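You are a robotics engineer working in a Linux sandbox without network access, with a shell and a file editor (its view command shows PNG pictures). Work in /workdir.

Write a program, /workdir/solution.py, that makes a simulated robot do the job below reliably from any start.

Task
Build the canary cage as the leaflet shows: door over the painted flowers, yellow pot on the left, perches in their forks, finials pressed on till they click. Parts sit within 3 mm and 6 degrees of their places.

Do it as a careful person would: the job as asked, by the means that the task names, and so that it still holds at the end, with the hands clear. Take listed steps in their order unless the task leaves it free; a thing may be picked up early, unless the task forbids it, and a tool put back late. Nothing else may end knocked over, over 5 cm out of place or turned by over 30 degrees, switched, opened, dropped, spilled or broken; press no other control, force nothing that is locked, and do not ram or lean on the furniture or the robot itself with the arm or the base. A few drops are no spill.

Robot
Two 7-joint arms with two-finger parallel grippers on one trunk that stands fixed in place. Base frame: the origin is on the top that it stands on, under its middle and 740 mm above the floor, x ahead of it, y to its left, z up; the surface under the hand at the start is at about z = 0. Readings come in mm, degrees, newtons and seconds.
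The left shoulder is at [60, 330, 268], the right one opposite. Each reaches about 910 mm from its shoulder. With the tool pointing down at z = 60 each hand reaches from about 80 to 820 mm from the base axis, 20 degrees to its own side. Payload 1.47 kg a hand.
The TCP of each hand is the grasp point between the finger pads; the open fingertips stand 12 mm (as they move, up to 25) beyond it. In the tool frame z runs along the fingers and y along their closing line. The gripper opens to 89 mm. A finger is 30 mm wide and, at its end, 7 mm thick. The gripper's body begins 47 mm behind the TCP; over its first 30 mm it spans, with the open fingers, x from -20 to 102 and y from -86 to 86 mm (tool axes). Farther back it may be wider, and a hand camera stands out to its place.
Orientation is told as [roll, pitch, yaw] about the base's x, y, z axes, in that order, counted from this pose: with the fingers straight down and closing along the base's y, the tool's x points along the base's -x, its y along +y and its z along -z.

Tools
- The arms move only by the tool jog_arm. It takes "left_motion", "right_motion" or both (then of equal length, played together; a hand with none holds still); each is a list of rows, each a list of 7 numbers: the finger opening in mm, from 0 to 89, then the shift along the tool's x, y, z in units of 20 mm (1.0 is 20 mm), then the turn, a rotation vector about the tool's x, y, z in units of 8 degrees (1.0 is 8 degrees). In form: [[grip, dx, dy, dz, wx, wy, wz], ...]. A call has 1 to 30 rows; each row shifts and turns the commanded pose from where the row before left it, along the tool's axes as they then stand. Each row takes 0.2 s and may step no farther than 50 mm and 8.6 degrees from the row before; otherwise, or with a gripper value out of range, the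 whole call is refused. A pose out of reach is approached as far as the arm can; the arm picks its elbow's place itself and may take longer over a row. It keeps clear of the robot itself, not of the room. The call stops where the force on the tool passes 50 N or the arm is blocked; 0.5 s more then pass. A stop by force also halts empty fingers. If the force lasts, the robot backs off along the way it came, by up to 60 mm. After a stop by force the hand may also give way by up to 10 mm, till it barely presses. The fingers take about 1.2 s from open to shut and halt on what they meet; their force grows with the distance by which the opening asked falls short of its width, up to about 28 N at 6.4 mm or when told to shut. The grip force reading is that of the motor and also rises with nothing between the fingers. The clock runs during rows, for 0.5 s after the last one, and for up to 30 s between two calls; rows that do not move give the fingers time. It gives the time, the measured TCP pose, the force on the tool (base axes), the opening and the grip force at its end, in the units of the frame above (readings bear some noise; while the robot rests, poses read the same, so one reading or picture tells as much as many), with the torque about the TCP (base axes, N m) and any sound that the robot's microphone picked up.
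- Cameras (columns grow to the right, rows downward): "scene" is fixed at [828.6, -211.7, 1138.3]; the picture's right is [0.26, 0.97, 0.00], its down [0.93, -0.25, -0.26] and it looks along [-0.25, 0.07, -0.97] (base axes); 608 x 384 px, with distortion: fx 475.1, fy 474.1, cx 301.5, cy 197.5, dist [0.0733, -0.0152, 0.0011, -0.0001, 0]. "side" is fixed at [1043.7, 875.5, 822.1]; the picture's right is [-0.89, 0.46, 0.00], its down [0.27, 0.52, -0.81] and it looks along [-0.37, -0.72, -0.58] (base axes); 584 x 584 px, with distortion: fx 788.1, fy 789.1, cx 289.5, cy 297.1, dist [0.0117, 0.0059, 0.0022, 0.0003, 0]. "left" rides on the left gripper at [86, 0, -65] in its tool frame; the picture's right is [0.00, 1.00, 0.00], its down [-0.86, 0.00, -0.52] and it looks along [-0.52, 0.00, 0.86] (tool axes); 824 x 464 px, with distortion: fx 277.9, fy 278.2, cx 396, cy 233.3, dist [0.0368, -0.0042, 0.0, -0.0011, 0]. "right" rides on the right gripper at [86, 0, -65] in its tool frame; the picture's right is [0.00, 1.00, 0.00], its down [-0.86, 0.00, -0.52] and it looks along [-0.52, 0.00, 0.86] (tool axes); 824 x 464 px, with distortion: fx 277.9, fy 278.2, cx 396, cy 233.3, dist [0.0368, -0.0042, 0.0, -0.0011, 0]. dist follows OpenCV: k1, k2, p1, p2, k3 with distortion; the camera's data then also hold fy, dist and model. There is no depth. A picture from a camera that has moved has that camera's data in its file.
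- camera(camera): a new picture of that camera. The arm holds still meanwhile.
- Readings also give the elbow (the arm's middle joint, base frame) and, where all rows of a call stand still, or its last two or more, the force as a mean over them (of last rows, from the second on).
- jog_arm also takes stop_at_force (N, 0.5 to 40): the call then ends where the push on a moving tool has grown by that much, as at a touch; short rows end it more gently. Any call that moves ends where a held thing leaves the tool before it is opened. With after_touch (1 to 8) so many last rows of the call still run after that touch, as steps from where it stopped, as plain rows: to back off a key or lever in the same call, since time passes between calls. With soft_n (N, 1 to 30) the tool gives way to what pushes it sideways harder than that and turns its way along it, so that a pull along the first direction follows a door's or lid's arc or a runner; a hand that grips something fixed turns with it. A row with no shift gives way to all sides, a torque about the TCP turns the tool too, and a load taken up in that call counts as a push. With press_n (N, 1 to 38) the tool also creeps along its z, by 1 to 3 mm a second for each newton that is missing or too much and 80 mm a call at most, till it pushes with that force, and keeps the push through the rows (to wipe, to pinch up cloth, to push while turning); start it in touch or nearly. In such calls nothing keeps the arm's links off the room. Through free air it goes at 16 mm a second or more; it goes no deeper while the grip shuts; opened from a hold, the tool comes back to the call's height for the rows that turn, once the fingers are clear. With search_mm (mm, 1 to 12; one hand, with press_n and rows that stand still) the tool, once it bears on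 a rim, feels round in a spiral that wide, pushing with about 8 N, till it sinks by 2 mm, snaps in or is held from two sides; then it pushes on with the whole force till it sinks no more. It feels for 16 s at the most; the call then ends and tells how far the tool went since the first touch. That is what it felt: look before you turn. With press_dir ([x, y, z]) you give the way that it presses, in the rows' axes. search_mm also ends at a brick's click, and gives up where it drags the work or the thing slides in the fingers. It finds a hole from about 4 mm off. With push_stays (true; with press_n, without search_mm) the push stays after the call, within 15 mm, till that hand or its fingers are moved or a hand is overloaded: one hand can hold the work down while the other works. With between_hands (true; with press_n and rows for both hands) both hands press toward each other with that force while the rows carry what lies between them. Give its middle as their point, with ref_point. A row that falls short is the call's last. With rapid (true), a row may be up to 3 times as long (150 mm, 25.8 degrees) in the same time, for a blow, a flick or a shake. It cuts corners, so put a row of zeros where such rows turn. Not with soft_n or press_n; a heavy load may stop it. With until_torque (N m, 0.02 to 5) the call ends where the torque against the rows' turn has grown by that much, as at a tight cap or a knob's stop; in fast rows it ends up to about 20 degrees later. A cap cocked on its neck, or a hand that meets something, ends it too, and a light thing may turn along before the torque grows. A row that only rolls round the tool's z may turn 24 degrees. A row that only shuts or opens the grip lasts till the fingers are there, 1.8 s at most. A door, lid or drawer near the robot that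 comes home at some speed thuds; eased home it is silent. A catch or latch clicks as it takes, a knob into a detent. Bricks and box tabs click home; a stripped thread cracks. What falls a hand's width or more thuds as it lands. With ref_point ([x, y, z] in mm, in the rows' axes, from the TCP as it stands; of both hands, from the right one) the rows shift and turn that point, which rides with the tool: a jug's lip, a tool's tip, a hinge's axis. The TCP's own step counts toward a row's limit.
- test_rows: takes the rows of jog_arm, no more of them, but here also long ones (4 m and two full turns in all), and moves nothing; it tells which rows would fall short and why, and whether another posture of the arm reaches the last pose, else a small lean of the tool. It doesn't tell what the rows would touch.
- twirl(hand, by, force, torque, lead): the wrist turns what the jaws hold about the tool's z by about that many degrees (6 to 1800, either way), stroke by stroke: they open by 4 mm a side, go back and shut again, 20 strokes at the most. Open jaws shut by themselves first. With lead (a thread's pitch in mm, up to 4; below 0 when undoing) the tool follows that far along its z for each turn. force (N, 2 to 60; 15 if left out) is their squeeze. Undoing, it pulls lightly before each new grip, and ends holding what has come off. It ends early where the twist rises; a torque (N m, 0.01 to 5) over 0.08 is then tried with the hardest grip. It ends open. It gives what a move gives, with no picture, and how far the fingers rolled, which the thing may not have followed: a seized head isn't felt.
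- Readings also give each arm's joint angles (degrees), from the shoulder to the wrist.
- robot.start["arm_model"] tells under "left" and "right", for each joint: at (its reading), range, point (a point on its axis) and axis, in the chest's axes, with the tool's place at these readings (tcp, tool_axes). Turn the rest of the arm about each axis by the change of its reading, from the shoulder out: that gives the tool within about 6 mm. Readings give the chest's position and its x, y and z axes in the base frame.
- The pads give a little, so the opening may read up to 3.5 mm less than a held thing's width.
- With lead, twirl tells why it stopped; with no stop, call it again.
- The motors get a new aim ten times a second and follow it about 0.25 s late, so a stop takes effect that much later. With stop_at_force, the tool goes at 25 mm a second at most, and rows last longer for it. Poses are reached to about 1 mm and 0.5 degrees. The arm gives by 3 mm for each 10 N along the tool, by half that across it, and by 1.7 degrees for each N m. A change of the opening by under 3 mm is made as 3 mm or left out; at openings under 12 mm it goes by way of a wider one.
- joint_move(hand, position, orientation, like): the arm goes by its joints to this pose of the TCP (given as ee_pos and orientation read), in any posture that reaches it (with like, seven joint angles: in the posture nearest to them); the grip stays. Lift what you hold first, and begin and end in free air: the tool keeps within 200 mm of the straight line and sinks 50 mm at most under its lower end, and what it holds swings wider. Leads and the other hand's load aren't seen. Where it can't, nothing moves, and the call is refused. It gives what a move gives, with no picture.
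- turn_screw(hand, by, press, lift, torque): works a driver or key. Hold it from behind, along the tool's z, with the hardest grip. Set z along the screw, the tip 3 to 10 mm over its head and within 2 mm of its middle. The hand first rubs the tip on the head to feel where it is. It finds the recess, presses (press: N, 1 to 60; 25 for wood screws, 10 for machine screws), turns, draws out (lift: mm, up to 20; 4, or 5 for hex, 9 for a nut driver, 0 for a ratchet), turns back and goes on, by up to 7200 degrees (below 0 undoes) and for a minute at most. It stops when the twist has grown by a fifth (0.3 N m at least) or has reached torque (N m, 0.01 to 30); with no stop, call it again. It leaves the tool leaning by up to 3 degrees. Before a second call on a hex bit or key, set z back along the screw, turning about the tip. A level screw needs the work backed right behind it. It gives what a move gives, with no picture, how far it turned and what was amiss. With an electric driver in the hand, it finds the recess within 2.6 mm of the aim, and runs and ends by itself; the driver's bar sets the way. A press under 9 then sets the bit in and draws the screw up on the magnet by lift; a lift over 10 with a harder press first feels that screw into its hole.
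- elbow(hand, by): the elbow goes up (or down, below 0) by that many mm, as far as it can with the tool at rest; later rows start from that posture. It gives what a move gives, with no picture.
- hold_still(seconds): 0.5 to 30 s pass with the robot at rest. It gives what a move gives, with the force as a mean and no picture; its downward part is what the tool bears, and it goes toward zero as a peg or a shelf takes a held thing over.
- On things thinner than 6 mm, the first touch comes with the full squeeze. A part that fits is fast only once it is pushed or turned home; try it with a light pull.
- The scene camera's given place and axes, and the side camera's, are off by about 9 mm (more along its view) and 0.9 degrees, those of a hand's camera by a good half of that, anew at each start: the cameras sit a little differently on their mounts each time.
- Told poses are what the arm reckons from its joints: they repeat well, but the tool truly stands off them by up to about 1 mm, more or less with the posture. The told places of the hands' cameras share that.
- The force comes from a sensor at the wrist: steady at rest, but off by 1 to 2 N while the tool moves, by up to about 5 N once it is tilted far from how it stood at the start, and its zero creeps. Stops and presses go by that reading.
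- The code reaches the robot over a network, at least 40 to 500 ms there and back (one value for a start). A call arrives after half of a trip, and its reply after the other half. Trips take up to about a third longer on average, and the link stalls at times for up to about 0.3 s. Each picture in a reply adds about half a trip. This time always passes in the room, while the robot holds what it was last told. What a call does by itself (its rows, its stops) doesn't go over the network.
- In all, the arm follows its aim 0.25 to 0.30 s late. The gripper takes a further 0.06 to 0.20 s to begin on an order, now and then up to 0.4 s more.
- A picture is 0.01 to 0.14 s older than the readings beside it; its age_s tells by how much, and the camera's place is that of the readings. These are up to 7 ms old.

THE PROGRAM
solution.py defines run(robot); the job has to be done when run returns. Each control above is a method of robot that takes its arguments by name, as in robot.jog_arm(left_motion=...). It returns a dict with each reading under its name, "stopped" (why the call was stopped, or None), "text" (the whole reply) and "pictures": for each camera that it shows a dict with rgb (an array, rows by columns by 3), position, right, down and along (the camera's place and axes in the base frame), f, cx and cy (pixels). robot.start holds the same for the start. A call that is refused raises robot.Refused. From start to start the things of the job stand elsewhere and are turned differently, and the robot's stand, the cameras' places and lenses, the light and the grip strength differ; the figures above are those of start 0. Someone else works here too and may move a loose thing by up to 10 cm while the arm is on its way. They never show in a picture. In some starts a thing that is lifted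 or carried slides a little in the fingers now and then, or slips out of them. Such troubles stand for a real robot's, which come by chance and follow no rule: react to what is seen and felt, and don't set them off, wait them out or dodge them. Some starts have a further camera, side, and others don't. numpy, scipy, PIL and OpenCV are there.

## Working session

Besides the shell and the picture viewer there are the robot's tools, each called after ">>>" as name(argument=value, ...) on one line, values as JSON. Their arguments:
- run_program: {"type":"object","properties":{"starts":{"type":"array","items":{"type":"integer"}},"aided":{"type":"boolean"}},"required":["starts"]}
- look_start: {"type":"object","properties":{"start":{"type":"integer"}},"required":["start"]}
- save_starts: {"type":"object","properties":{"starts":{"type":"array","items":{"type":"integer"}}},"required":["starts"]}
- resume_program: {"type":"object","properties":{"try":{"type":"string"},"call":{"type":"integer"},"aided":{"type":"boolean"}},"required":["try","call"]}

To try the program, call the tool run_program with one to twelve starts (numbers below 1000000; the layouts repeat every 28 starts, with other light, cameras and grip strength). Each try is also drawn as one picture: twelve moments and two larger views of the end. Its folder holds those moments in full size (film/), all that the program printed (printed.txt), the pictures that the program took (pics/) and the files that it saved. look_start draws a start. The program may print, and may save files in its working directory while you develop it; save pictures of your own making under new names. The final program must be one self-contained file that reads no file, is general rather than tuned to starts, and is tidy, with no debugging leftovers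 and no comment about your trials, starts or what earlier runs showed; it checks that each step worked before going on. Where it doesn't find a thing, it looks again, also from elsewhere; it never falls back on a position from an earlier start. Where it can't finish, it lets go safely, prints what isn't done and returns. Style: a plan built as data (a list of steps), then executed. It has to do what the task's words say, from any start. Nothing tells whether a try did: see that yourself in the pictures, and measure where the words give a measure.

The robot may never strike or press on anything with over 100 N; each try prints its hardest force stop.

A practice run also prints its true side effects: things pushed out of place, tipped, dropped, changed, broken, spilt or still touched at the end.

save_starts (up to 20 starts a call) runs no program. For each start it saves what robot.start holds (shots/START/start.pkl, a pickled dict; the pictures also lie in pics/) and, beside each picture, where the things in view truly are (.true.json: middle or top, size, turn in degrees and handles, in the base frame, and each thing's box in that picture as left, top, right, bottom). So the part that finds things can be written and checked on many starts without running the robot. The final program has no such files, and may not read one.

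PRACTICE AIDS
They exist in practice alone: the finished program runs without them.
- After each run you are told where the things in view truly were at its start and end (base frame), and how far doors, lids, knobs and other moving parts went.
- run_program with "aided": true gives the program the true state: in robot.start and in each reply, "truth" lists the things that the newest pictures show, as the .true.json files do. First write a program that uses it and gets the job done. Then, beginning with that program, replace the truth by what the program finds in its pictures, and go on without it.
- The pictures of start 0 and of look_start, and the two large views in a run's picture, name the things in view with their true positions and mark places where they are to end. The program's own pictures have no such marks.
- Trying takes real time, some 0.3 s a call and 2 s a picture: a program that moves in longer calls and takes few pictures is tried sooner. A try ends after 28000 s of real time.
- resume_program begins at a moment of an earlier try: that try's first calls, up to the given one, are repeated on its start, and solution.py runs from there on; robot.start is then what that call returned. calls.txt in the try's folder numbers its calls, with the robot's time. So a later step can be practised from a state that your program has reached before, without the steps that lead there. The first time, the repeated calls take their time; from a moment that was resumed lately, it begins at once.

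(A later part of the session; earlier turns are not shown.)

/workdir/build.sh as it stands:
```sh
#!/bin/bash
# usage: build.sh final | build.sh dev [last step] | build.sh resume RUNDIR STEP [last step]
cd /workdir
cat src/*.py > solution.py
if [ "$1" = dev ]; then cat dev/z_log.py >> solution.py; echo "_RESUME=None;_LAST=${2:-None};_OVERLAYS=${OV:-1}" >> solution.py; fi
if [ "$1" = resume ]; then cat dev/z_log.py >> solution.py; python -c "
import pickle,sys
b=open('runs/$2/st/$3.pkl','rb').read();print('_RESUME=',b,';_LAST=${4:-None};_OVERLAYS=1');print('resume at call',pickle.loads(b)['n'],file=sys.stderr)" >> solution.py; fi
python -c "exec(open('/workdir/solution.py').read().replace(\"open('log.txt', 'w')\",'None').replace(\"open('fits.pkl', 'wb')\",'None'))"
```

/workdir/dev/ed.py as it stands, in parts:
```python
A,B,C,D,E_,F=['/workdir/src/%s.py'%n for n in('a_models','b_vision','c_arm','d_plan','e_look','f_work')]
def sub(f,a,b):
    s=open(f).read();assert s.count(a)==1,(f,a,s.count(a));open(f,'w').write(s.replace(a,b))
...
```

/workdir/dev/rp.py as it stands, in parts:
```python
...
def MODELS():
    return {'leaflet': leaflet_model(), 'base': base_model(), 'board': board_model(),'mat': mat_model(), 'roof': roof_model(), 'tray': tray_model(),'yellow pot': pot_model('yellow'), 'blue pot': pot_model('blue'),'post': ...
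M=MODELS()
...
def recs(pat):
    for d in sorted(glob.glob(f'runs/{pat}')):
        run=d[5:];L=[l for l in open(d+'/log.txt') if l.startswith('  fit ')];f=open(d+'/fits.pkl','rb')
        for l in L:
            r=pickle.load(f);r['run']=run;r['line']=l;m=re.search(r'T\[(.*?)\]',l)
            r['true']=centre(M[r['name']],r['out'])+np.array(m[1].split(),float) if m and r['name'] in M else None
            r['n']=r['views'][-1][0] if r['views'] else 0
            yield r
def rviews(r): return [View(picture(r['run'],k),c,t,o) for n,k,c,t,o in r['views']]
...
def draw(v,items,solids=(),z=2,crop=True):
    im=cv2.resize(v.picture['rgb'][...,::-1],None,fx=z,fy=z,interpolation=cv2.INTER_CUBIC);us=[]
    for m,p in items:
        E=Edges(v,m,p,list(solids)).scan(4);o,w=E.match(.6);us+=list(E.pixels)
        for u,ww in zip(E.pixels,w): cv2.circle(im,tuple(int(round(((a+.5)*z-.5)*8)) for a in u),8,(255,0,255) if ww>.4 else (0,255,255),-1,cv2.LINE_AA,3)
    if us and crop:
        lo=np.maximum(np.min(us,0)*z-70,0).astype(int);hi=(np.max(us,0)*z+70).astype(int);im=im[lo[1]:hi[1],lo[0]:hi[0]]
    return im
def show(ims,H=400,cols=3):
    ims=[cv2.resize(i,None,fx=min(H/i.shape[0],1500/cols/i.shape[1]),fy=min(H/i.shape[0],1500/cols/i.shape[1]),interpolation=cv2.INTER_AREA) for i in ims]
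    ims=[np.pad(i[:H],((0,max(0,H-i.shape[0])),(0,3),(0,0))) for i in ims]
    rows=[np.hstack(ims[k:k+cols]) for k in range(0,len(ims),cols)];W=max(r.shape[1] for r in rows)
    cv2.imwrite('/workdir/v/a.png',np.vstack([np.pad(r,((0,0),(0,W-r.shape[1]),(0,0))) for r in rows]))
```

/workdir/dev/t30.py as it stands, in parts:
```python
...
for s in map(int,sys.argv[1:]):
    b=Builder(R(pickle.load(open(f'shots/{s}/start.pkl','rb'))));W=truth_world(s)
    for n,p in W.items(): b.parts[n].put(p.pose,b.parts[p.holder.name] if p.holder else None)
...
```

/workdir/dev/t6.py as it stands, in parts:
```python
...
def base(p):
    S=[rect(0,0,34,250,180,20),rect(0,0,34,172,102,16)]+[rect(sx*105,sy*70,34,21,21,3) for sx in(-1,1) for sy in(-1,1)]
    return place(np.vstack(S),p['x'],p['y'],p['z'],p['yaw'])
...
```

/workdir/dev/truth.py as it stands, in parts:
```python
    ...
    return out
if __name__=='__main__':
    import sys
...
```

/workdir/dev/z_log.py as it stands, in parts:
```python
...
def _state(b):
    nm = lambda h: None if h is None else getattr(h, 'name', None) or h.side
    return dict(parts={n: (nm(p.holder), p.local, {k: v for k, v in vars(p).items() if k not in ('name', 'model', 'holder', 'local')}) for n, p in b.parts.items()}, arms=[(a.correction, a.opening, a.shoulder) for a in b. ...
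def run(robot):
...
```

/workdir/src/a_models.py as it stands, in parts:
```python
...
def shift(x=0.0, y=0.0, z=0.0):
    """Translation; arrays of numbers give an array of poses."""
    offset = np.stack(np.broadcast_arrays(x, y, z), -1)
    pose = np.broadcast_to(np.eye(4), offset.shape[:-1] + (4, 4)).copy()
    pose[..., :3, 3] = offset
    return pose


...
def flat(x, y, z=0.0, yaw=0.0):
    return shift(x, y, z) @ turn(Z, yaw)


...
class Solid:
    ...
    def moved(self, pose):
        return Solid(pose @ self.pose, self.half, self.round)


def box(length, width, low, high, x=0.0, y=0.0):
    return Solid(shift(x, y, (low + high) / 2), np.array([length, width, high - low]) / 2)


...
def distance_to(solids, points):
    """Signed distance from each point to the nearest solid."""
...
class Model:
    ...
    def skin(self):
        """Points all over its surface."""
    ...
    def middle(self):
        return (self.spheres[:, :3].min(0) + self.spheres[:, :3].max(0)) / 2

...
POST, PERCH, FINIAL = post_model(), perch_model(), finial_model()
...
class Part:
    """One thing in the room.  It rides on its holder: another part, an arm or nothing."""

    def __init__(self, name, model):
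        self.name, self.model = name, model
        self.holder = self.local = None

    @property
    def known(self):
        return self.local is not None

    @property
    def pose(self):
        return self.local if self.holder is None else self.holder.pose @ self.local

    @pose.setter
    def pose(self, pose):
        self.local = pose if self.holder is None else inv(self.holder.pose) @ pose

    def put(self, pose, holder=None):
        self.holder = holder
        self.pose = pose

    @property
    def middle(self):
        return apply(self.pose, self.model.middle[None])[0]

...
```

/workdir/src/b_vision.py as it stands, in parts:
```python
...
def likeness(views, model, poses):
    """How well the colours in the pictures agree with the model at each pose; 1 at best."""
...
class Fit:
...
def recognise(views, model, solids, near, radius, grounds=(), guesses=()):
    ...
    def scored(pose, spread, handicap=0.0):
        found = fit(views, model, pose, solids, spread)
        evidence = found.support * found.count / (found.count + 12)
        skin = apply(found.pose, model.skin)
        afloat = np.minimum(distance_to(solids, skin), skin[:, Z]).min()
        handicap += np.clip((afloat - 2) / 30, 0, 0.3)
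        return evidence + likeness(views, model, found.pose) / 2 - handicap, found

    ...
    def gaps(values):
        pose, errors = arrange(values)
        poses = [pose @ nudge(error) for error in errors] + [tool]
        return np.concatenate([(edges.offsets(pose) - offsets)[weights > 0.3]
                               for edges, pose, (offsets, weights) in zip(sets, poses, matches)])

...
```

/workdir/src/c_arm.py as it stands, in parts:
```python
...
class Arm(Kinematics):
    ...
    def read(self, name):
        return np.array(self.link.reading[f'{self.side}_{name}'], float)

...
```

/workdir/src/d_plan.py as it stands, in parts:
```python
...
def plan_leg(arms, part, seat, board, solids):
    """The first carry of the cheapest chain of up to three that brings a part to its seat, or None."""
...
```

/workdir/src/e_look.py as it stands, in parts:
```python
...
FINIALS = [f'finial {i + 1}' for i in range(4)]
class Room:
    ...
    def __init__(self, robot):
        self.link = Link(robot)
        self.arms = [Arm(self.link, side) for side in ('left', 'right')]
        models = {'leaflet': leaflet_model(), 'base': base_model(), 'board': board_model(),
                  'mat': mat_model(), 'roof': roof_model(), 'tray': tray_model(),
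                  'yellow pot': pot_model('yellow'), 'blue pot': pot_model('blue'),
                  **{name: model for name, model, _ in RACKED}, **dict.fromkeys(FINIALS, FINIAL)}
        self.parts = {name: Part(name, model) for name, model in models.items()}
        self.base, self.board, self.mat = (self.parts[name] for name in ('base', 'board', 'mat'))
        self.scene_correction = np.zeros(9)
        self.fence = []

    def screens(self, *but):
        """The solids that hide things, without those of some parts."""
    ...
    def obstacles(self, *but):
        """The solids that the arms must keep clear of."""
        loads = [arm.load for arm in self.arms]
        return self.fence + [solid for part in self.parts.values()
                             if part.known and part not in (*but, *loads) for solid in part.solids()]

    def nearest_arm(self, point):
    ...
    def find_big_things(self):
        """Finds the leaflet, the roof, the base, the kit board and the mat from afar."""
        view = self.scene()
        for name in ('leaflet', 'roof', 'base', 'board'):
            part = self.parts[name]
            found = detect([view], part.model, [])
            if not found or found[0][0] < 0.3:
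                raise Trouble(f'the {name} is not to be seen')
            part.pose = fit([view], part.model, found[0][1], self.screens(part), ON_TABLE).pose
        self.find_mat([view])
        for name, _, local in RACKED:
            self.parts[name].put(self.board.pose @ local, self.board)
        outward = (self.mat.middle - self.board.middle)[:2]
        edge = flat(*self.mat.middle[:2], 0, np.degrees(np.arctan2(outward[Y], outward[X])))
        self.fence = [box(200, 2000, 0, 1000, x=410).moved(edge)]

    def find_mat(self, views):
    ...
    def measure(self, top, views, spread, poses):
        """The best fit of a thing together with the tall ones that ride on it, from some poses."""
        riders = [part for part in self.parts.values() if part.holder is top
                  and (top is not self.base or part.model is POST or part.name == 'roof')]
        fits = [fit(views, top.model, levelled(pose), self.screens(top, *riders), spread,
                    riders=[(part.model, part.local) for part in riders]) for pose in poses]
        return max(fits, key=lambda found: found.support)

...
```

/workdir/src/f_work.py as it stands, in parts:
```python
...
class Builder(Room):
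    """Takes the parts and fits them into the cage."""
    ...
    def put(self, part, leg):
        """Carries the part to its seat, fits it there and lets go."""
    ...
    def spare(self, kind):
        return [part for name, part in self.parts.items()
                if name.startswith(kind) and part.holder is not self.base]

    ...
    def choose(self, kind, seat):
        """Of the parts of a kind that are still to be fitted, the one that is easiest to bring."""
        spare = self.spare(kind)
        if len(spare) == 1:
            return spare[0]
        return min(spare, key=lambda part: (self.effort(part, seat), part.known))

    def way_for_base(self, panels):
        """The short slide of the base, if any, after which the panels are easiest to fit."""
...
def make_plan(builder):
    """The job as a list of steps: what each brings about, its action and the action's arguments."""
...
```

```bash
cd /workdir && cat dev/ed.py && cat > /tmp/e.py <<'E'
exec(open('dev/ed.py').read())
sub(E_,"return max(fits, key=lambda found: found.support)","return max(fits, key=lambda found: found.support + likeness(views, top.model, found.pose) / 2)")
sub(E_,"""        outward = (self.mat.middle - self.board.middle)[:2]
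        edge = flat(*self.mat.middle[:2], 0, np.degrees(np.arctan2(outward[Y], outward[X])))
        self.fence = [box(200, 2000, 0, 1000, x=410).moved(edge)]
""","")
sub(E_,"""        self.fence = []

""","""
    @property
    def fence(self):
        \"\"\"The wall, which stands beyond the mat as seen from the kit board.\"\"\"
        outward = self.mat.middle - self.board.middle
        edge = flat(*self.mat.middle[:2], 0, np.degrees(np.arctan2(outward[Y], outward[X])))
        return [box(200, 2000, 0, 1000, x=390).moved(edge)]

""")
sub(E_,"""        loads = [arm.load for arm in self.arms]
        return self.fence + [solid for part in self.parts.values()
                             if part.known and part not in (*but, *loads) for solid in part.solids()]""",
"""        loads = [arm.load for arm in self.arms]
        solids = [solid for part in self.parts.values()
                  if part.known and part not in (*but, *loads) for solid in part.solids()]
        return solids + self.fence if self.mat.known else solids""")
sub(B,"""        afloat = np.minimum(distance_to(solids, skin), skin[:, Z]).min()
        handicap += np.clip((afloat - 2) / 30, 0, 0.3)
""","""        gaps = np.minimum(distance_to(solids, skin), skin[:, Z])
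        afloat, sunk = gaps.min() - 2, np.mean(gaps < -3)
        handicap += np.clip(afloat / 40, 0, 0.2) + min(sunk, 0.3)
""")
E
python /tmp/e.py; sed -i 's/, fence=\[(s.pose, s.half) for s in b.fence\]//; s/b.scene_correction, b.fence = st\[.scene.\], .*/b.scene_correction = st["scene"]/' dev/z_log.py; ./build.sh dev 7 && echo ok
```

```text
A,B,C,D,E_,F=['/workdir/src/%s.py'%n for n in('a_models','b_vision','c_arm','d_plan','e_look','f_work')]
def sub(f,a,b):
    s=open(f).read();assert s.count(a)==1,(f,a,s.count(a));open(f,'w').write(s.replace(a,b))
def between(f,a,b,new):
    s=open(f).read();assert s.count(a)==1,(f,a,s.count(a));i=s.index(a);j=len(s) if b is None else s.index(b,i);open(f,'w').write(s[:i]+new+s[j:])
ok
```

>>> run_program(starts=[1,5,9,10,15,18,19,21,22,27], aided=true)

```text
start 1: the program ran to its end; ended at 192 s after 85 calls; force stops 0; side effects: none; picture: runs/025_start1/film.png
truly, at the start (base frame, mm): cage base middle [475.0, -3.0, 17.0], turned -131.0 degrees; floor tray middle [726.0, -75.0, 23.0], turned 134.0 degrees; cage roof middle [671.0, -223.0, 65.0], turned 137.0 degrees; corner post middle [90.0, 193.0, 106.0], turned 130.0 degrees; corner post middle [132.0, 229.0, 106.0], turned 130.0 degrees; corner post middle [173.0, 265.0, 106.0], turned 130.0 degrees; corner post middle [215.0, 300.0, 106.0], turned 130.0 degrees; door panel middle [299.0, 164.0, 84.0], turned 130.0 degrees; back panel middle [266.0, 136.0, 84.0], turned -50.0 degrees; end panel middle [200.0, 126.0, 84.0], turned 130.0 degrees; end panel middle [164.0, 95.0, 84.0], turned 130.0 degrees; perch middle [360.0, 177.0, 28.0], turned 130.0 degrees; perch middle [393.0, 205.0, 28.0], turned 130.0 degrees; seed pot middle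 [289.0, 268.0, 29.0], turned 130.0 degrees; water pot middle [320.0, 343.0, 29.0], turned -136.0 degrees; finial middle [830.0, -150.0, 23.0], turned 117.0 degrees
truly, at the end (base frame, mm): cage base middle [475.0, -3.0, 17.0], turned -131.0 degrees; floor tray middle [726.0, -75.0, 23.0], turned 134.0 degrees; cage roof middle [671.0, -223.0, 65.0], turned 137.0 degrees; corner post middle [90.0, 193.0, 106.0], turned 130.0 degrees; corner post middle [132.0, 229.0, 106.0], turned 130.0 degrees; corner post middle [173.0, 265.0, 106.0], turned 130.0 degrees; corner post middle [215.0, 300.0, 106.0], turned 130.0 degrees; door panel middle [299.0, 164.0, 84.0], turned 130.0 degrees; back panel middle [266.0, 136.0, 84.0], turned -50.0 degrees; end panel middle [200.0, 126.0, 84.0], turned 130.0 degrees; end panel middle [164.0, 95.0, 84.0], turned 130.0 degrees; perch middle [360.0, 177.0, 28.0], turned 130.0 degrees; perch middle [393.0, 205.0, 28.0], turned 130.0 degrees; seed pot middle [289.0, 268.0, 29.0], turned 130.0 degrees; water pot middle [320.0, 343.0, 29.0], turned -136.0 degrees; finial middle [830.0, -150.0, 23.0], turned 117.0 degrees
built 85 calls 412 s

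start 5: the program ran to its end; ended at 149 s after 80 calls; force stops 0; side effects: none; picture: runs/025_start5/film.png
truly, at the start (base frame, mm): cage base middle [568.0, -185.0, 17.0], turned 93.0 degrees; floor tray middle [656.0, -430.0, 23.0], turned 92.0 degrees; cage roof middle [489.0, -602.0, 65.0], turned 88.0 degrees; corner post middle [430.0, 253.0, 106.0], turned 90.0 degrees; corner post middle [485.0, 253.0, 106.0], turned 90.0 degrees; corner post middle [540.0, 253.0, 106.0], turned 90.0 degrees; corner post middle [595.0, 253.0, 106.0], turned 90.0 degrees; door panel middle [570.0, 95.0, 84.0], turned 90.0 degrees; back panel middle [527.0, 95.0, 84.0], turned -90.0 degrees; end panel middle [470.0, 130.0, 84.0], turned 90.0 degrees; end panel middle [422.0, 130.0, 84.0], turned 90.0 degrees; perch middle [625.0, 65.0, 28.0], turned 90.0 degrees; perch middle [668.0, 65.0, 28.0], turned 90.0 degrees; seed pot middle [630.0, 180.0, 29.0], turned 90.0 degrees; water pot middle [744.0, 319.0, 18.0], turned -4.0 degrees; finial middle [687.0, -552.0, 29.0], turned 92.0 degrees
truly, at the end (base frame, mm): cage base middle [568.0, -185.0, 17.0], turned 93.0 degrees; floor tray middle [656.0, -430.0, 23.0], turned 92.0 degrees; cage roof middle [489.0, -602.0, 65.0], turned 88.0 degrees; corner post middle [430.0, 253.0, 106.0], turned 90.0 degrees; corner post middle [485.0, 253.0, 106.0], turned 90.0 degrees; corner post middle [540.0, 253.0, 106.0], turned 90.0 degrees; corner post middle [595.0, 253.0, 106.0], turned 90.0 degrees; door panel middle [570.0, 95.0, 84.0], turned 90.0 degrees; back panel middle [527.0, 95.0, 84.0], turned -90.0 degrees; end panel middle [470.0, 130.0, 84.0], turned 90.0 degrees; end panel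 middle [422.0, 130.0, 84.0], turned 90.0 degrees; perch middle [625.0, 65.0, 28.0], turned 90.0 degrees; perch middle [668.0, 65.0, 28.0], turned 90.0 degrees; seed pot middle [630.0, 180.0, 29.0], turned 90.0 degrees; water pot middle [744.0, 319.0, 18.0], turned -4.0 degrees; finial middle [687.0, -552.0, 29.0], turned 92.0 degrees
built 80 calls 397 s

start 9: the program ran to its end; ended at 137 s after 75 calls; force stops 0; side effects: none; picture: runs/025_start9/film.png
truly, at the start (base frame, mm): cage base middle [574.0, -154.0, 17.0], turned 180.0 degrees; floor tray middle [679.0, -418.0, 23.0], turned 88.0 degrees; cage roof middle [497.0, -461.0, 65.0], turned 88.0 degrees; corner post middle [430.0, 253.0, 106.0], turned 90.0 degrees; corner post middle [485.0, 253.0, 106.0], turned 90.0 degrees; corner post middle [540.0, 253.0, 106.0], turned 90.0 degrees; corner post middle [595.0, 253.0, 106.0], turned 90.0 degrees; door panel middle [570.0, 95.0, 84.0], turned 90.0 degrees; back panel middle [527.0, 95.0, 84.0], turned -90.0 degrees; end panel middle [470.0, 130.0, 84.0], turned 90.0 degrees; end panel middle [422.0, 130.0, 84.0], turned 90.0 degrees; perch middle [625.0, 65.0, 28.0], turned 90.0 degrees; perch middle [668.0, 65.0, 28.0], turned 90.0 degrees; seed pot middle [669.0, 220.0, 29.0], turned -38.0 degrees; water pot middle [772.0, 262.0, 18.0], turned 80.0 degrees; finial middle [685.0, -554.0, 23.0], turned 169.0 degrees
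truly, at the end (base frame, mm): cage base middle [574.0, -154.0, 17.0], turned 180.0 degrees; floor tray middle [679.0, -418.0, 23.0], turned 88.0 degrees; cage roof middle [497.0, -461.0, 65.0], turned 88.0 degrees; corner post middle [430.0, 253.0, 106.0], turned 90.0 degrees; corner post middle [485.0, 253.0, 106.0], turned 90.0 degrees; corner post middle [540.0, 253.0, 106.0], turned 90.0 degrees; corner post middle [595.0, 253.0, 106.0], turned 90.0 degrees; door panel middle [570.0, 95.0, 84.0], turned 90.0 degrees; back panel middle [527.0, 95.0, 84.0], turned -90.0 degrees; end panel middle [470.0, 130.0, 84.0], turned 90.0 degrees; end panel middle [422.0, 130.0, 84.0], turned 90.0 degrees; perch middle [625.0, 65.0, 28.0], turned 90.0 degrees; perch middle [668.0, 65.0, 28.0], turned 90.0 degrees; seed pot middle [669.0, 220.0, 29.0], turned -38.0 degrees; water pot middle [772.0, 262.0, 18.0], turned 80.0 degrees; finial middle [685.0, -554.0, 23.0], turned 169.0 degrees
built 75 calls 384 s

start 10: the program ran to its end; ended at 152 s after 77 calls; force stops 0; side effects: none; picture: runs/025_start10/film.png
truly, at the start (base frame, mm): cage base middle [548.0, -163.0, 17.0], turned 88.0 degrees; floor tray middle [693.0, -412.0, 23.0], turned -96.0 degrees; cage roof middle [482.0, -470.0, 65.0], turned 93.0 degrees; corner post middle [430.0, 253.0, 106.0], turned 90.0 degrees; corner post middle [485.0, 253.0, 106.0], turned 90.0 degrees; corner post middle [540.0, 253.0, 106.0], turned 90.0 degrees; corner post middle [595.0, 253.0, 106.0], turned 90.0 degrees; door panel middle [570.0, 95.0, 84.0], turned 90.0 degrees; back panel middle [527.0, 95.0, 84.0], turned -90.0 degrees; end panel middle [470.0, 130.0, 84.0], turned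 90.0 degrees; end panel middle [422.0, 130.0, 84.0], turned 90.0 degrees; perch middle [625.0, 65.0, 28.0], turned 90.0 degrees; perch middle [668.0, 65.0, 28.0], turned 90.0 degrees; seed pot middle [630.0, 180.0, 29.0], turned 90.0 degrees; water pot middle [736.0, 207.0, 29.0], turned 85.0 degrees; finial middle [758.0, -530.0, 8.0], turned 38.0 degrees
truly, at the end (base frame, mm): cage base middle [548.0, -163.0, 17.0], turned 88.0 degrees; floor tray middle [693.0, -412.0, 23.0], turned -96.0 degrees; cage roof middle [482.0, -470.0, 65.0], turned 93.0 degrees; corner post middle [430.0, 253.0, 106.0], turned 90.0 degrees; corner post middle [485.0, 253.0, 106.0], turned 90.0 degrees; corner post middle [540.0, 253.0, 106.0], turned 90.0 degrees; corner post middle [595.0, 253.0, 106.0], turned 90.0 degrees; door panel middle [570.0, 95.0, 84.0], turned 90.0 degrees; back panel middle [527.0, 95.0, 84.0], turned -90.0 degrees; end panel middle [470.0, 130.0, 84.0], turned 90.0 degrees; end panel middle [422.0, 130.0, 84.0], turned 90.0 degrees; perch middle [625.0, 65.0, 28.0], turned 90.0 degrees; perch middle [668.0, 65.0, 28.0], turned 90.0 degrees; seed pot middle [630.0, 180.0, 29.0], turned 90.0 degrees; water pot middle [736.0, 207.0, 29.0], turned 85.0 degrees; finial middle [758.0, -530.0, 8.0], turned 38.0 degrees
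built 77 calls 397 s

start 15: the program ran to its end; ended at 214 s after 102 calls; force stops 0; side effects: none; picture: runs/025_start15/film.png
truly, at the start (base frame, mm): cage base middle [605.0, -159.0, 17.0], turned 11.0 degrees; floor tray middle [671.0, -398.0, 23.0], turned 97.0 degrees; cage roof middle [498.0, -469.0, 65.0], turned 97.0 degrees; corner post middle [430.0, 253.0, 106.0], turned 90.0 degrees; corner post middle [485.0, 253.0, 106.0], turned 90.0 degrees; corner post middle [540.0, 253.0, 106.0], turned 90.0 degrees; corner post middle [595.0, 253.0, 106.0], turned 90.0 degrees; door panel middle [570.0, 95.0, 84.0], turned 90.0 degrees; back panel middle [527.0, 95.0, 84.0], turned -90.0 degrees; end panel middle [470.0, 130.0, 84.0], turned 90.0 degrees; end panel middle [422.0, 130.0, 84.0], turned 90.0 degrees; perch middle [625.0, 65.0, 28.0], turned 90.0 degrees; perch middle [668.0, 65.0, 28.0], turned 90.0 degrees; seed pot middle [669.0, 181.0, 29.0], turned 110.0 degrees; water pot middle [714.0, 323.0, 18.0], turned -177.0 degrees; finial middle [713.0, -517.0, 29.0], turned 97.0 degrees
truly, at the end (base frame, mm): cage base middle [567.0, -171.0, 17.0], turned 11.0 degrees; floor tray middle [671.0, -398.0, 23.0], turned 97.0 degrees; cage roof middle [498.0, -469.0, 65.0], turned 97.0 degrees; corner post middle [430.0, 253.0, 106.0], turned 90.0 degrees; corner post middle [485.0, 253.0, 106.0], turned 90.0 degrees; corner post middle [540.0, 253.0, 106.0], turned 90.0 degrees; corner post middle [595.0, 253.0, 106.0], turned 90.0 degrees; door panel middle [570.0, 95.0, 84.0], turned 90.0 degrees; back panel middle [527.0, 95.0, 84.0], turned -90.0 degrees; end panel middle [470.0, 130.0, 84.0], turned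 90.0 degrees; end panel middle [422.0, 130.0, 84.0], turned 90.0 degrees; perch middle [625.0, 65.0, 28.0], turned 90.0 degrees; perch middle [668.0, 65.0, 28.0], turned 90.0 degrees; seed pot middle [669.0, 181.0, 29.0], turned 110.0 degrees; water pot middle [714.0, 323.0, 18.0], turned -177.0 degrees; finial middle [713.0, -517.0, 29.0], turned 97.0 degrees
built 102 calls 466 s

start 18: the program ran to its end; ended at 153 s after 76 calls; force stops 0; side effects: none; picture: runs/025_start18/film.png
truly, at the start (base frame, mm): cage base middle [544.0, -132.0, 17.0], turned 6.0 degrees; floor tray middle [687.0, -349.0, 23.0], turned 91.0 degrees; cage roof middle [478.0, -491.0, 65.0], turned -84.0 degrees; corner post middle [445.0, 264.0, 106.0], turned 88.0 degrees; corner post middle [500.0, 262.0, 106.0], turned 88.0 degrees; corner post middle [555.0, 261.0, 106.0], turned 88.0 degrees; corner post middle [610.0, 259.0, 106.0], turned 88.0 degrees; door panel middle [580.0, 102.0, 84.0], turned 88.0 degrees; back panel middle [537.0, 103.0, 84.0], turned -92.0 degrees; end panel middle [481.0, 140.0, 84.0], turned 88.0 degrees; end panel middle [433.0, 141.0, 84.0], turned 88.0 degrees; perch middle [634.0, 70.0, 28.0], turned 88.0 degrees; perch middle [677.0, 69.0, 28.0], turned 88.0 degrees; seed pot middle [667.0, 185.0, 29.0], turned -58.0 degrees; water pot middle [694.0, 326.0, 18.0], turned -180.0 degrees; finial middle [715.0, -471.0, 29.0], turned 91.0 degrees
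truly, at the end (base frame, mm): cage base middle [544.0, -132.0, 17.0], turned 6.0 degrees; floor tray middle [687.0, -349.0, 23.0], turned 91.0 degrees; cage roof middle [478.0, -491.0, 65.0], turned -84.0 degrees; corner post middle [445.0, 264.0, 106.0], turned 88.0 degrees; corner post middle [500.0, 262.0, 106.0], turned 88.0 degrees; corner post middle [555.0, 261.0, 106.0], turned 88.0 degrees; corner post middle [610.0, 259.0, 106.0], turned 88.0 degrees; door panel middle [580.0, 102.0, 84.0], turned 88.0 degrees; back panel middle [537.0, 103.0, 84.0], turned -92.0 degrees; end panel middle [481.0, 140.0, 84.0], turned 88.0 degrees; end panel middle [433.0, 141.0, 84.0], turned 88.0 degrees; perch middle [634.0, 70.0, 28.0], turned 88.0 degrees; perch middle [677.0, 69.0, 28.0], turned 88.0 degrees; seed pot middle [667.0, 185.0, 29.0], turned -58.0 degrees; water pot middle [694.0, 326.0, 18.0], turned -180.0 degrees; finial middle [715.0, -471.0, 29.0], turned 91.0 degrees
built 76 calls 378 s

start 19: the program ran to its end; ended at 141 s after 78 calls; force stops 0; side effects: none; picture: runs/025_start19/film.png
truly, at the start (base frame, mm): cage base middle [613.0, -172.0, 17.0], turned -100.0 degrees; floor tray middle [678.0, -417.0, 23.0], turned 90.0 degrees; cage roof middle [498.0, -465.0, 65.0], turned 90.0 degrees; corner post middle [430.0, 253.0, 106.0], turned 90.0 degrees; corner post middle [485.0, 253.0, 106.0], turned 90.0 degrees; corner post middle [540.0, 253.0, 106.0], turned 90.0 degrees; corner post middle [595.0, 253.0, 106.0], turned 90.0 degrees; door panel middle [570.0, 95.0, 84.0], turned 90.0 degrees; back panel middle [527.0, 95.0, 84.0], turned -90.0 degrees; end panel middle [470.0, 130.0, 84.0],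 turned 90.0 degrees; end panel middle [422.0, 130.0, 84.0], turned 90.0 degrees; perch middle [625.0, 65.0, 28.0], turned 90.0 degrees; perch middle [668.0, 65.0, 28.0], turned 90.0 degrees; seed pot middle [711.0, 97.0, 29.0], turned -69.0 degrees; water pot middle [744.0, 320.0, 18.0], turned 161.0 degrees; finial middle [688.0, -534.0, 23.0], turned 134.0 degrees
truly, at the end (base frame, mm): cage base middle [613.0, -172.0, 17.0], turned -100.0 degrees; floor tray middle [678.0, -417.0, 23.0], turned 90.0 degrees; cage roof middle [498.0, -465.0, 65.0], turned 90.0 degrees; corner post middle [430.0, 253.0, 106.0], turned 90.0 degrees; corner post middle [485.0, 253.0, 106.0], turned 90.0 degrees; corner post middle [540.0, 253.0, 106.0], turned 90.0 degrees; corner post middle [595.0, 253.0, 106.0], turned 90.0 degrees; door panel middle [570.0, 95.0, 84.0], turned 90.0 degrees; back panel middle [527.0, 95.0, 84.0], turned -90.0 degrees; end panel middle [470.0, 130.0, 84.0], turned 90.0 degrees; end panel middle [422.0, 130.0, 84.0], turned 90.0 degrees; perch middle [625.0, 65.0, 28.0], turned 90.0 degrees; perch middle [668.0, 65.0, 28.0], turned 90.0 degrees; seed pot middle [711.0, 97.0, 29.0], turned -69.0 degrees; water pot middle [744.0, 320.0, 18.0], turned 161.0 degrees; finial middle [688.0, -534.0, 23.0], turned 134.0 degrees
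built 78 calls 348 s

start 21: the program ran to its end; ended at 140 s after 75 calls; force stops 0; side effects: none; picture: runs/025_start21/film.png
truly, at the start (base frame, mm): cage base middle [661.0, -167.0, 17.0], turned -90.0 degrees; floor tray middle [664.0, -418.0, 23.0], turned 91.0 degrees; cage roof middle [480.0, -440.0, 65.0], turned -87.0 degrees; corner post middle [430.0, 253.0, 106.0], turned 90.0 degrees; corner post middle [485.0, 253.0, 106.0], turned 90.0 degrees; corner post middle [540.0, 253.0, 106.0], turned 90.0 degrees; corner post middle [595.0, 253.0, 106.0], turned 90.0 degrees; door panel middle [570.0, 95.0, 84.0], turned 90.0 degrees; back panel middle [527.0, 95.0, 84.0], turned -90.0 degrees; end panel middle [470.0, 130.0, 84.0], turned 90.0 degrees; end panel middle [422.0, 130.0, 84.0], turned 90.0 degrees; perch middle [625.0, 65.0, 28.0], turned 90.0 degrees; perch middle [668.0, 65.0, 28.0], turned 90.0 degrees; seed pot middle [630.0, 180.0, 29.0], turned 90.0 degrees; water pot middle [713.0, 195.0, 29.0], turned -1.0 degrees; finial middle [774.0, -516.0, 8.0], turned -114.0 degrees
truly, at the end (base frame, mm): cage base middle [661.0, -167.0, 17.0], turned -90.0 degrees; floor tray middle [664.0, -418.0, 23.0], turned 91.0 degrees; cage roof middle [480.0, -440.0, 65.0], turned -87.0 degrees; corner post middle [430.0, 253.0, 106.0], turned 90.0 degrees; corner post middle [485.0, 253.0, 106.0], turned 90.0 degrees; corner post middle [540.0, 253.0, 106.0], turned 90.0 degrees; corner post middle [595.0, 253.0, 106.0], turned 90.0 degrees; door panel middle [570.0, 95.0, 84.0], turned 90.0 degrees; back panel middle [527.0, 95.0, 84.0], turned -90.0 degrees; end panel middle [470.0, 130.0, 84.0], turned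 90.0 degrees; end panel middle [422.0, 130.0, 84.0], turned 90.0 degrees; perch middle [625.0, 65.0, 28.0], turned 90.0 degrees; perch middle [668.0, 65.0, 28.0], turned 90.0 degrees; seed pot middle [630.0, 180.0, 29.0], turned 90.0 degrees; water pot middle [713.0, 195.0, 29.0], turned -1.0 degrees; finial middle [774.0, -516.0, 8.0], turned -114.0 degrees
built 75 calls 399 s

start 22: the program ran to its end; ended at 195 s after 103 calls; force stops 0; side effects: none; picture: runs/025_start22/film.png
truly, at the start (base frame, mm): cage base middle [582.0, -142.0, 17.0], turned -174.0 degrees; floor tray middle [697.0, -378.0, 23.0], turned -85.0 degrees; cage roof middle [482.0, -418.0, 65.0], turned 85.0 degrees; corner post middle [436.0, 250.0, 106.0], turned 93.0 degrees; corner post middle [491.0, 252.0, 106.0], turned 93.0 degrees; corner post middle [546.0, 255.0, 106.0], turned 93.0 degrees; corner post middle [601.0, 258.0, 106.0], turned 93.0 degrees; door panel middle [583.0, 99.0, 84.0], turned 93.0 degrees; back panel middle [540.0, 96.0, 84.0], turned -87.0 degrees; end panel middle [482.0, 129.0, 84.0], turned 93.0 degrees; end panel middle [434.0, 126.0, 84.0], turned 93.0 degrees; perch middle [640.0, 71.0, 28.0], turned 93.0 degrees; perch middle [683.0, 73.0, 28.0], turned 93.0 degrees; seed pot middle [639.0, 186.0, 29.0], turned 93.0 degrees; water pot middle [778.0, 271.0, 17.0], turned -90.0 degrees; finial middle [682.0, -511.0, 29.0], turned 85.0 degrees
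truly, at the end (base frame, mm): cage base middle [546.0, -156.0, 17.0], turned -174.0 degrees; floor tray middle [697.0, -378.0, 23.0], turned -85.0 degrees; cage roof middle [482.0, -418.0, 65.0], turned 85.0 degrees; corner post middle [436.0, 250.0, 106.0], turned 93.0 degrees; corner post middle [491.0, 252.0, 106.0], turned 93.0 degrees; corner post middle [546.0, 255.0, 106.0], turned 93.0 degrees; corner post middle [601.0, 258.0, 106.0], turned 93.0 degrees; door panel middle [583.0, 99.0, 84.0], turned 93.0 degrees; back panel middle [540.0, 96.0, 84.0], turned -87.0 degrees; end panel middle [482.0, 129.0, 84.0], turned 93.0 degrees; end panel middle [434.0, 126.0, 84.0], turned 93.0 degrees; perch middle [640.0, 71.0, 28.0], turned 93.0 degrees; perch middle [683.0, 73.0, 28.0], turned 93.0 degrees; seed pot middle [639.0, 186.0, 29.0], turned 93.0 degrees; water pot middle [778.0, 271.0, 17.0], turned -90.0 degrees; finial middle [682.0, -511.0, 29.0], turned 85.0 degrees
built 103 calls 386 s

start 27: the program ran to its end; ended at 142 s after 74 calls; force stops 0; side effects: none; picture: runs/025_start27/film.png
truly, at the start (base frame, mm): cage base middle [581.0, -164.0, 17.0], turned 95.0 degrees; floor tray middle [678.0, -417.0, 23.0], turned 90.0 degrees; cage roof middle [498.0, -465.0, 65.0], turned 90.0 degrees; corner post middle [430.0, 253.0, 106.0], turned 90.0 degrees; corner post middle [485.0, 253.0, 106.0], turned 90.0 degrees; corner post middle [540.0, 253.0, 106.0], turned 90.0 degrees; corner post middle [595.0, 253.0, 106.0], turned 90.0 degrees; door panel middle [570.0, 95.0, 84.0], turned 90.0 degrees; back panel middle [527.0, 95.0, 84.0], turned -90.0 degrees; end panel middle [470.0, 130.0, 84.0], turned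 90.0 degrees; end panel middle [422.0, 130.0, 84.0], turned 90.0 degrees; perch middle [625.0, 65.0, 28.0], turned 90.0 degrees; perch middle [668.0, 65.0, 28.0], turned 90.0 degrees; seed pot middle [630.0, 180.0, 29.0], turned 90.0 degrees; water pot middle [658.0, 322.0, 18.0], turned 173.0 degrees; finial middle [705.0, -540.0, 29.0], turned 90.0 degrees
truly, at the end (base frame, mm): cage base middle [581.0, -164.0, 17.0], turned 95.0 degrees; floor tray middle [678.0, -417.0, 23.0], turned 90.0 degrees; cage roof middle [498.0, -465.0, 65.0], turned 90.0 degrees; corner post middle [430.0, 253.0, 106.0], turned 90.0 degrees; corner post middle [485.0, 253.0, 106.0], turned 90.0 degrees; corner post middle [540.0, 253.0, 106.0], turned 90.0 degrees; corner post middle [595.0, 253.0, 106.0], turned 90.0 degrees; door panel middle [570.0, 95.0, 84.0], turned 90.0 degrees; back panel middle [527.0, 95.0, 84.0], turned -90.0 degrees; end panel middle [470.0, 130.0, 84.0], turned 90.0 degrees; end panel middle [422.0, 130.0, 84.0], turned 90.0 degrees; perch middle [625.0, 65.0, 28.0], turned 90.0 degrees; perch middle [668.0, 65.0, 28.0], turned 90.0 degrees; seed pot middle [630.0, 180.0, 29.0], turned 90.0 degrees; water pot middle [658.0, 322.0, 18.0], turned 173.0 degrees; finial middle [705.0, -540.0, 29.0], turned 90.0 degrees
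built 74 calls 394 s
```

```bash
cd /workdir; cat > dev/t31.py <<'E'
# offline planner test from measured states
exec(open('/workdir/dev/rp.py').read())
class R:
    def __init__(s,st):s.start=st
def load(run,step=6):
    s=int(run.split('start')[1])%28
    b=Builder(R(pickle.load(open(f'shots/{s}/start.pkl','rb'))));st=pickle.load(open(f'runs/{run}/st/{step}.pkl','rb'))
    for n,(h,l,more) in st['parts'].items(): b.parts[n].holder,b.parts[n].local=b.parts.get(h),l
    for a,(c,o,_) in zip(b.arms,st['arms']): a.correction=c
    b.scene_correction=st['scene']
    return b
def desc(p): return '(%d %d %d|%s)'%(*p.middle,np.round(p.pose[:3,2],1).tolist()) if p.known else '?'
if __name__=='__main__' and sys.argv[0].endswith('t31.py'):
  only=os.environ.get('ONLY')
  for run in sys.argv[1:]:
    b=load(run);out=''
    if not only: print(run,*[n[:2]+desc(b.parts[n]) for n in ['yellow pot','blue pot',*FINIALS]])
    for text,act,args in make_plan(b):
        if act==b.draw_base_near:
            way=b.way_for_base(*args);b.base.pose=shift(*way)@b.base.pose;out+=' way%s'%way[:2]
        if act!=b.fit_part: continue
        n,seat=args
        if only and n not in only: b.spare(n)[0].put(seat.pose,b.base);continue
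        p=b.choose(n,seat);n=p.name
        if not p.known: out+=' '+n+'?';p.put(seat.pose,b.base);continue
        o=''
        for k in range(4):
            leg=plan_leg(b.arms,p,seat,b.board,b.obstacles(p))
            if leg is None:o+='X';break
            o+=leg.arm.side[0]+('%.0f'%leg.cost if leg.cost>6 and k==0 else '');p.put(leg.goal)
            if leg.seat.final:break
        p.put(seat.pose,b.base);out+=' '+n[:2]+n[-1]+':'+o if len(o)>1 or o=='X' else ''
    print('  ',run,out,flush=True)
E
(python dev/t31.py 025_start{1,5,9,10,15} > /tmp/o1 2>&1 & python dev/t31.py 025_start{18,19,21,22,27} > /tmp/o2 2>&1; wait); cat /tmp/o1 /tmp/o2 | sed 's/-0\.0/0/g; s/0\.0/0/g; s/, /,/g'; grep -h '!!' runs/025_*/log.txt | sort | uniq -c
```

```text
025_start1 ye(288 266 28|[0,0,1.0]) bl(318 341 28|[0,0,1.0]) fi(865 -210 23|[0,-1.0,0]) fi(831 -152 22|[-0.8,-0.6,0.1]) fi(798 -177 29|[0,0,1.0]) fi(834 -150 43|[0,0,1.0])
   025_start1  way[0. 0.] try:X po3:r13l fi2:r14l fi1:X
025_start5 ye(628 180 29|[0,0,1.0]) bl? fi(650 -553 26|[-1.0,0.2,0.1]) fi(711 -606 23|[0.6,0.8,0]) fi(705 -611 37|[0.1,0.4,0.9]) fi(632 -600 29|[0,0,1.0])
   025_start5  way[0. 0.] blue pot? fi1:r8 fi2:X
025_start9 ye(669 218 30|[0,0,1.0]) bl? fi(688 -590 24|[-0.4,0.9,0]) fi(683 -552 24|[-1.0,0.2,0]) fi(618 -544 24|[0.6,0.8,0]) fi(615 -549 42|[0,0,1.0])
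   025_start9  way[0. 0.] blue pot? fi1:r7 fi3:r9 fi2:r12r
025_start10 ye(630 180 28|[0,0,1.0]) bl(737 206 28|[0,0,1.0]) fi(600 -602 23|[-0.4,-0.9,0]) fi(596 -543 23|[-0.8,-0.6,0]) fi(757 -529 8|[-0.6,0.8,0]) fi(604 -594 42|[0,0,1.0])
   025_start10  way[0. 0.] fi2:r8 fi3:r8 fi1:r12r
025_start15 ye(667 181 29|[0,0,1.0]) bl? fi(701 -552 23|[1.0,0.2,0]) fi(627 -557 30|[0,0,1.0]) fi? fi(624 -562 43|[-0.1,0,1.0])
   025_start15  way[-407 -12.59] blue pot? fi1:r12l finial 3?
025_start18 ye(665 186 28|[0,0,1.0]) bl? fi(619 -513 22|[-0.1,1.0,0]) fi(690 -515 22|[0.1,-1.0,0]) fi(634 -457 22|[-0.9,0.5,0]) fi(714 -472 29|[0,0,1.0])
   025_start18  way[0. 0.] blue pot? fi1:r8 fi3:r12l fi2:r12r
025_start19 ye(710 96 28|[0,0,1.0]) bl? fi(681 -578 23|[-1.0,-0.3,0]) fi(687 -533 23|[-1.0,0.2,0]) fi(628 -624 9|[-0.4,-0.9,0]) fi(650 -540 30|[0,0,1.0])
   025_start19  way[0. 0.] blue pot? fi1:r7 fi2:r11 fi3:X
025_start21 ye(630 180 30|[0,0,1.0]) bl(713 195 29|[0,0,1.0]) fi(604 -540 23|[-1.0,-0.1,0]) fi(689 -557 24|[-0.7,0.7,0]) fi(773 -512 9|[-0.9,0.4,0]) fi(612 -539 37|[0,0.1,1.0])
   025_start21  way[0. 0.] bal:X fi2:r7 fi1:r8 fi3:X
025_start22 ye(639 185 30|[0,0,1.0]) bl? fi(595 -433 23|[0,1.0,0]) fi(681 -511 30|[0,0,1.0]) fi(677 -557 29|[0,0,1.0]) fi(595 -585 15|[-0.1,0.3,1.0])
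   025_start22  way[-39.51 -14.25] blue pot? fi1:r12r
025_start27 ye(629 179 29|[0,0,1.0]) bl? fi(673 -643 9|[-0.9,0.4,0]) fi(613 -557 24|[-0.3,1.0,0]) fi(650 -539 32|[0,0,1.0]) fi(618 -562 38|[0.3,0.1,1.0])
   025_start27  way[0. 0.] blue pot? fi2:r7 fi1:r11
```

```bash
cd /workdir && cat > /tmp/a.py <<'E'
exec(open('dev/t31.py').read())
ims=[]
for s in (5,9,15,22,1,21):
    run=f'025_start{s}';b=load(run)
    for r in recs(run):
        if r['who']=='survey': last=r if r['name']=='mat' else None; 
        if r['who']=='survey' and r['name']=='board': bo=r
        if r['who']=='survey' and r['name']=='mat': ma=r
    V=rviews(ma)
    ims.append(draw(V[0],[(FINIAL,b.parts[n].pose) for n in FINIALS if b.parts[n].known],z=3))
    if s in(5,9,15,22): ims.append(draw(rviews(bo)[0],[],z=1))
    else: ims.append(draw(V[1],[],z=1))
show(ims,250,4)
E
python /tmp/a.py; grep -h 'recognise blue' runs/025_start{5,9,15,18,19,22,27}/log.txt | cut -c1-200
```

```text
  recognise blue pot pics[66, 69] r260 0.2s
  recognise blue pot pics[62, 65] r260 0.1s
  recognise blue pot pics[63, 66] r260 0.2s
  recognise blue pot pics[61, 65] r260 0.1s
  recognise blue pot pics[64, 67] r260 0.1s
  recognise blue pot pics[62, 66] r260 0.1s
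  recognise blue pot pics[62, 65] r260 0.56/0.42/108(658.2 326.2 0.5|0.0|[-0.0, 0.0, 1.0]) 0.56/0.41/107(658.5 327.7 0.2|0.3|[-0.0, 0.0, 1.0]) 0.54/0.47/60(657.8 326.1 30.1|-179.2|[-0.0, -0.0, -1.0]) 
```

View /workdir/v/a.png

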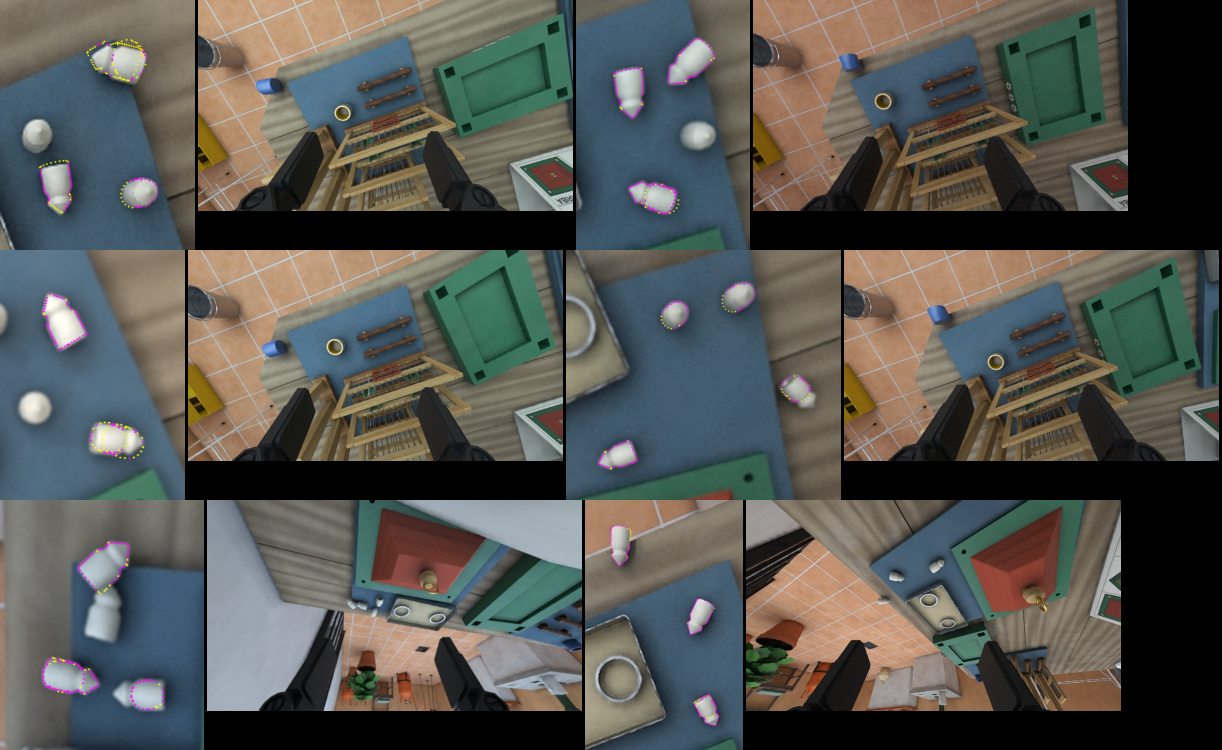

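```bash
cd /workdir && cat > /tmp/a.py <<'E'
exec(open('dev/t31.py').read())
ims=[]
for s in (5,9,15,22,27,19):
    run=f'025_start{s}';b=load(run)
    bo=[r for r in recs(run) if r['who']=='survey' and r['name']=='board'][-1]
    V=rviews(bo)
    ims.append(draw(V[1],[],z=1))
show(ims,280,3)
E
python /tmp/a.py
```

```text
(no output)
```

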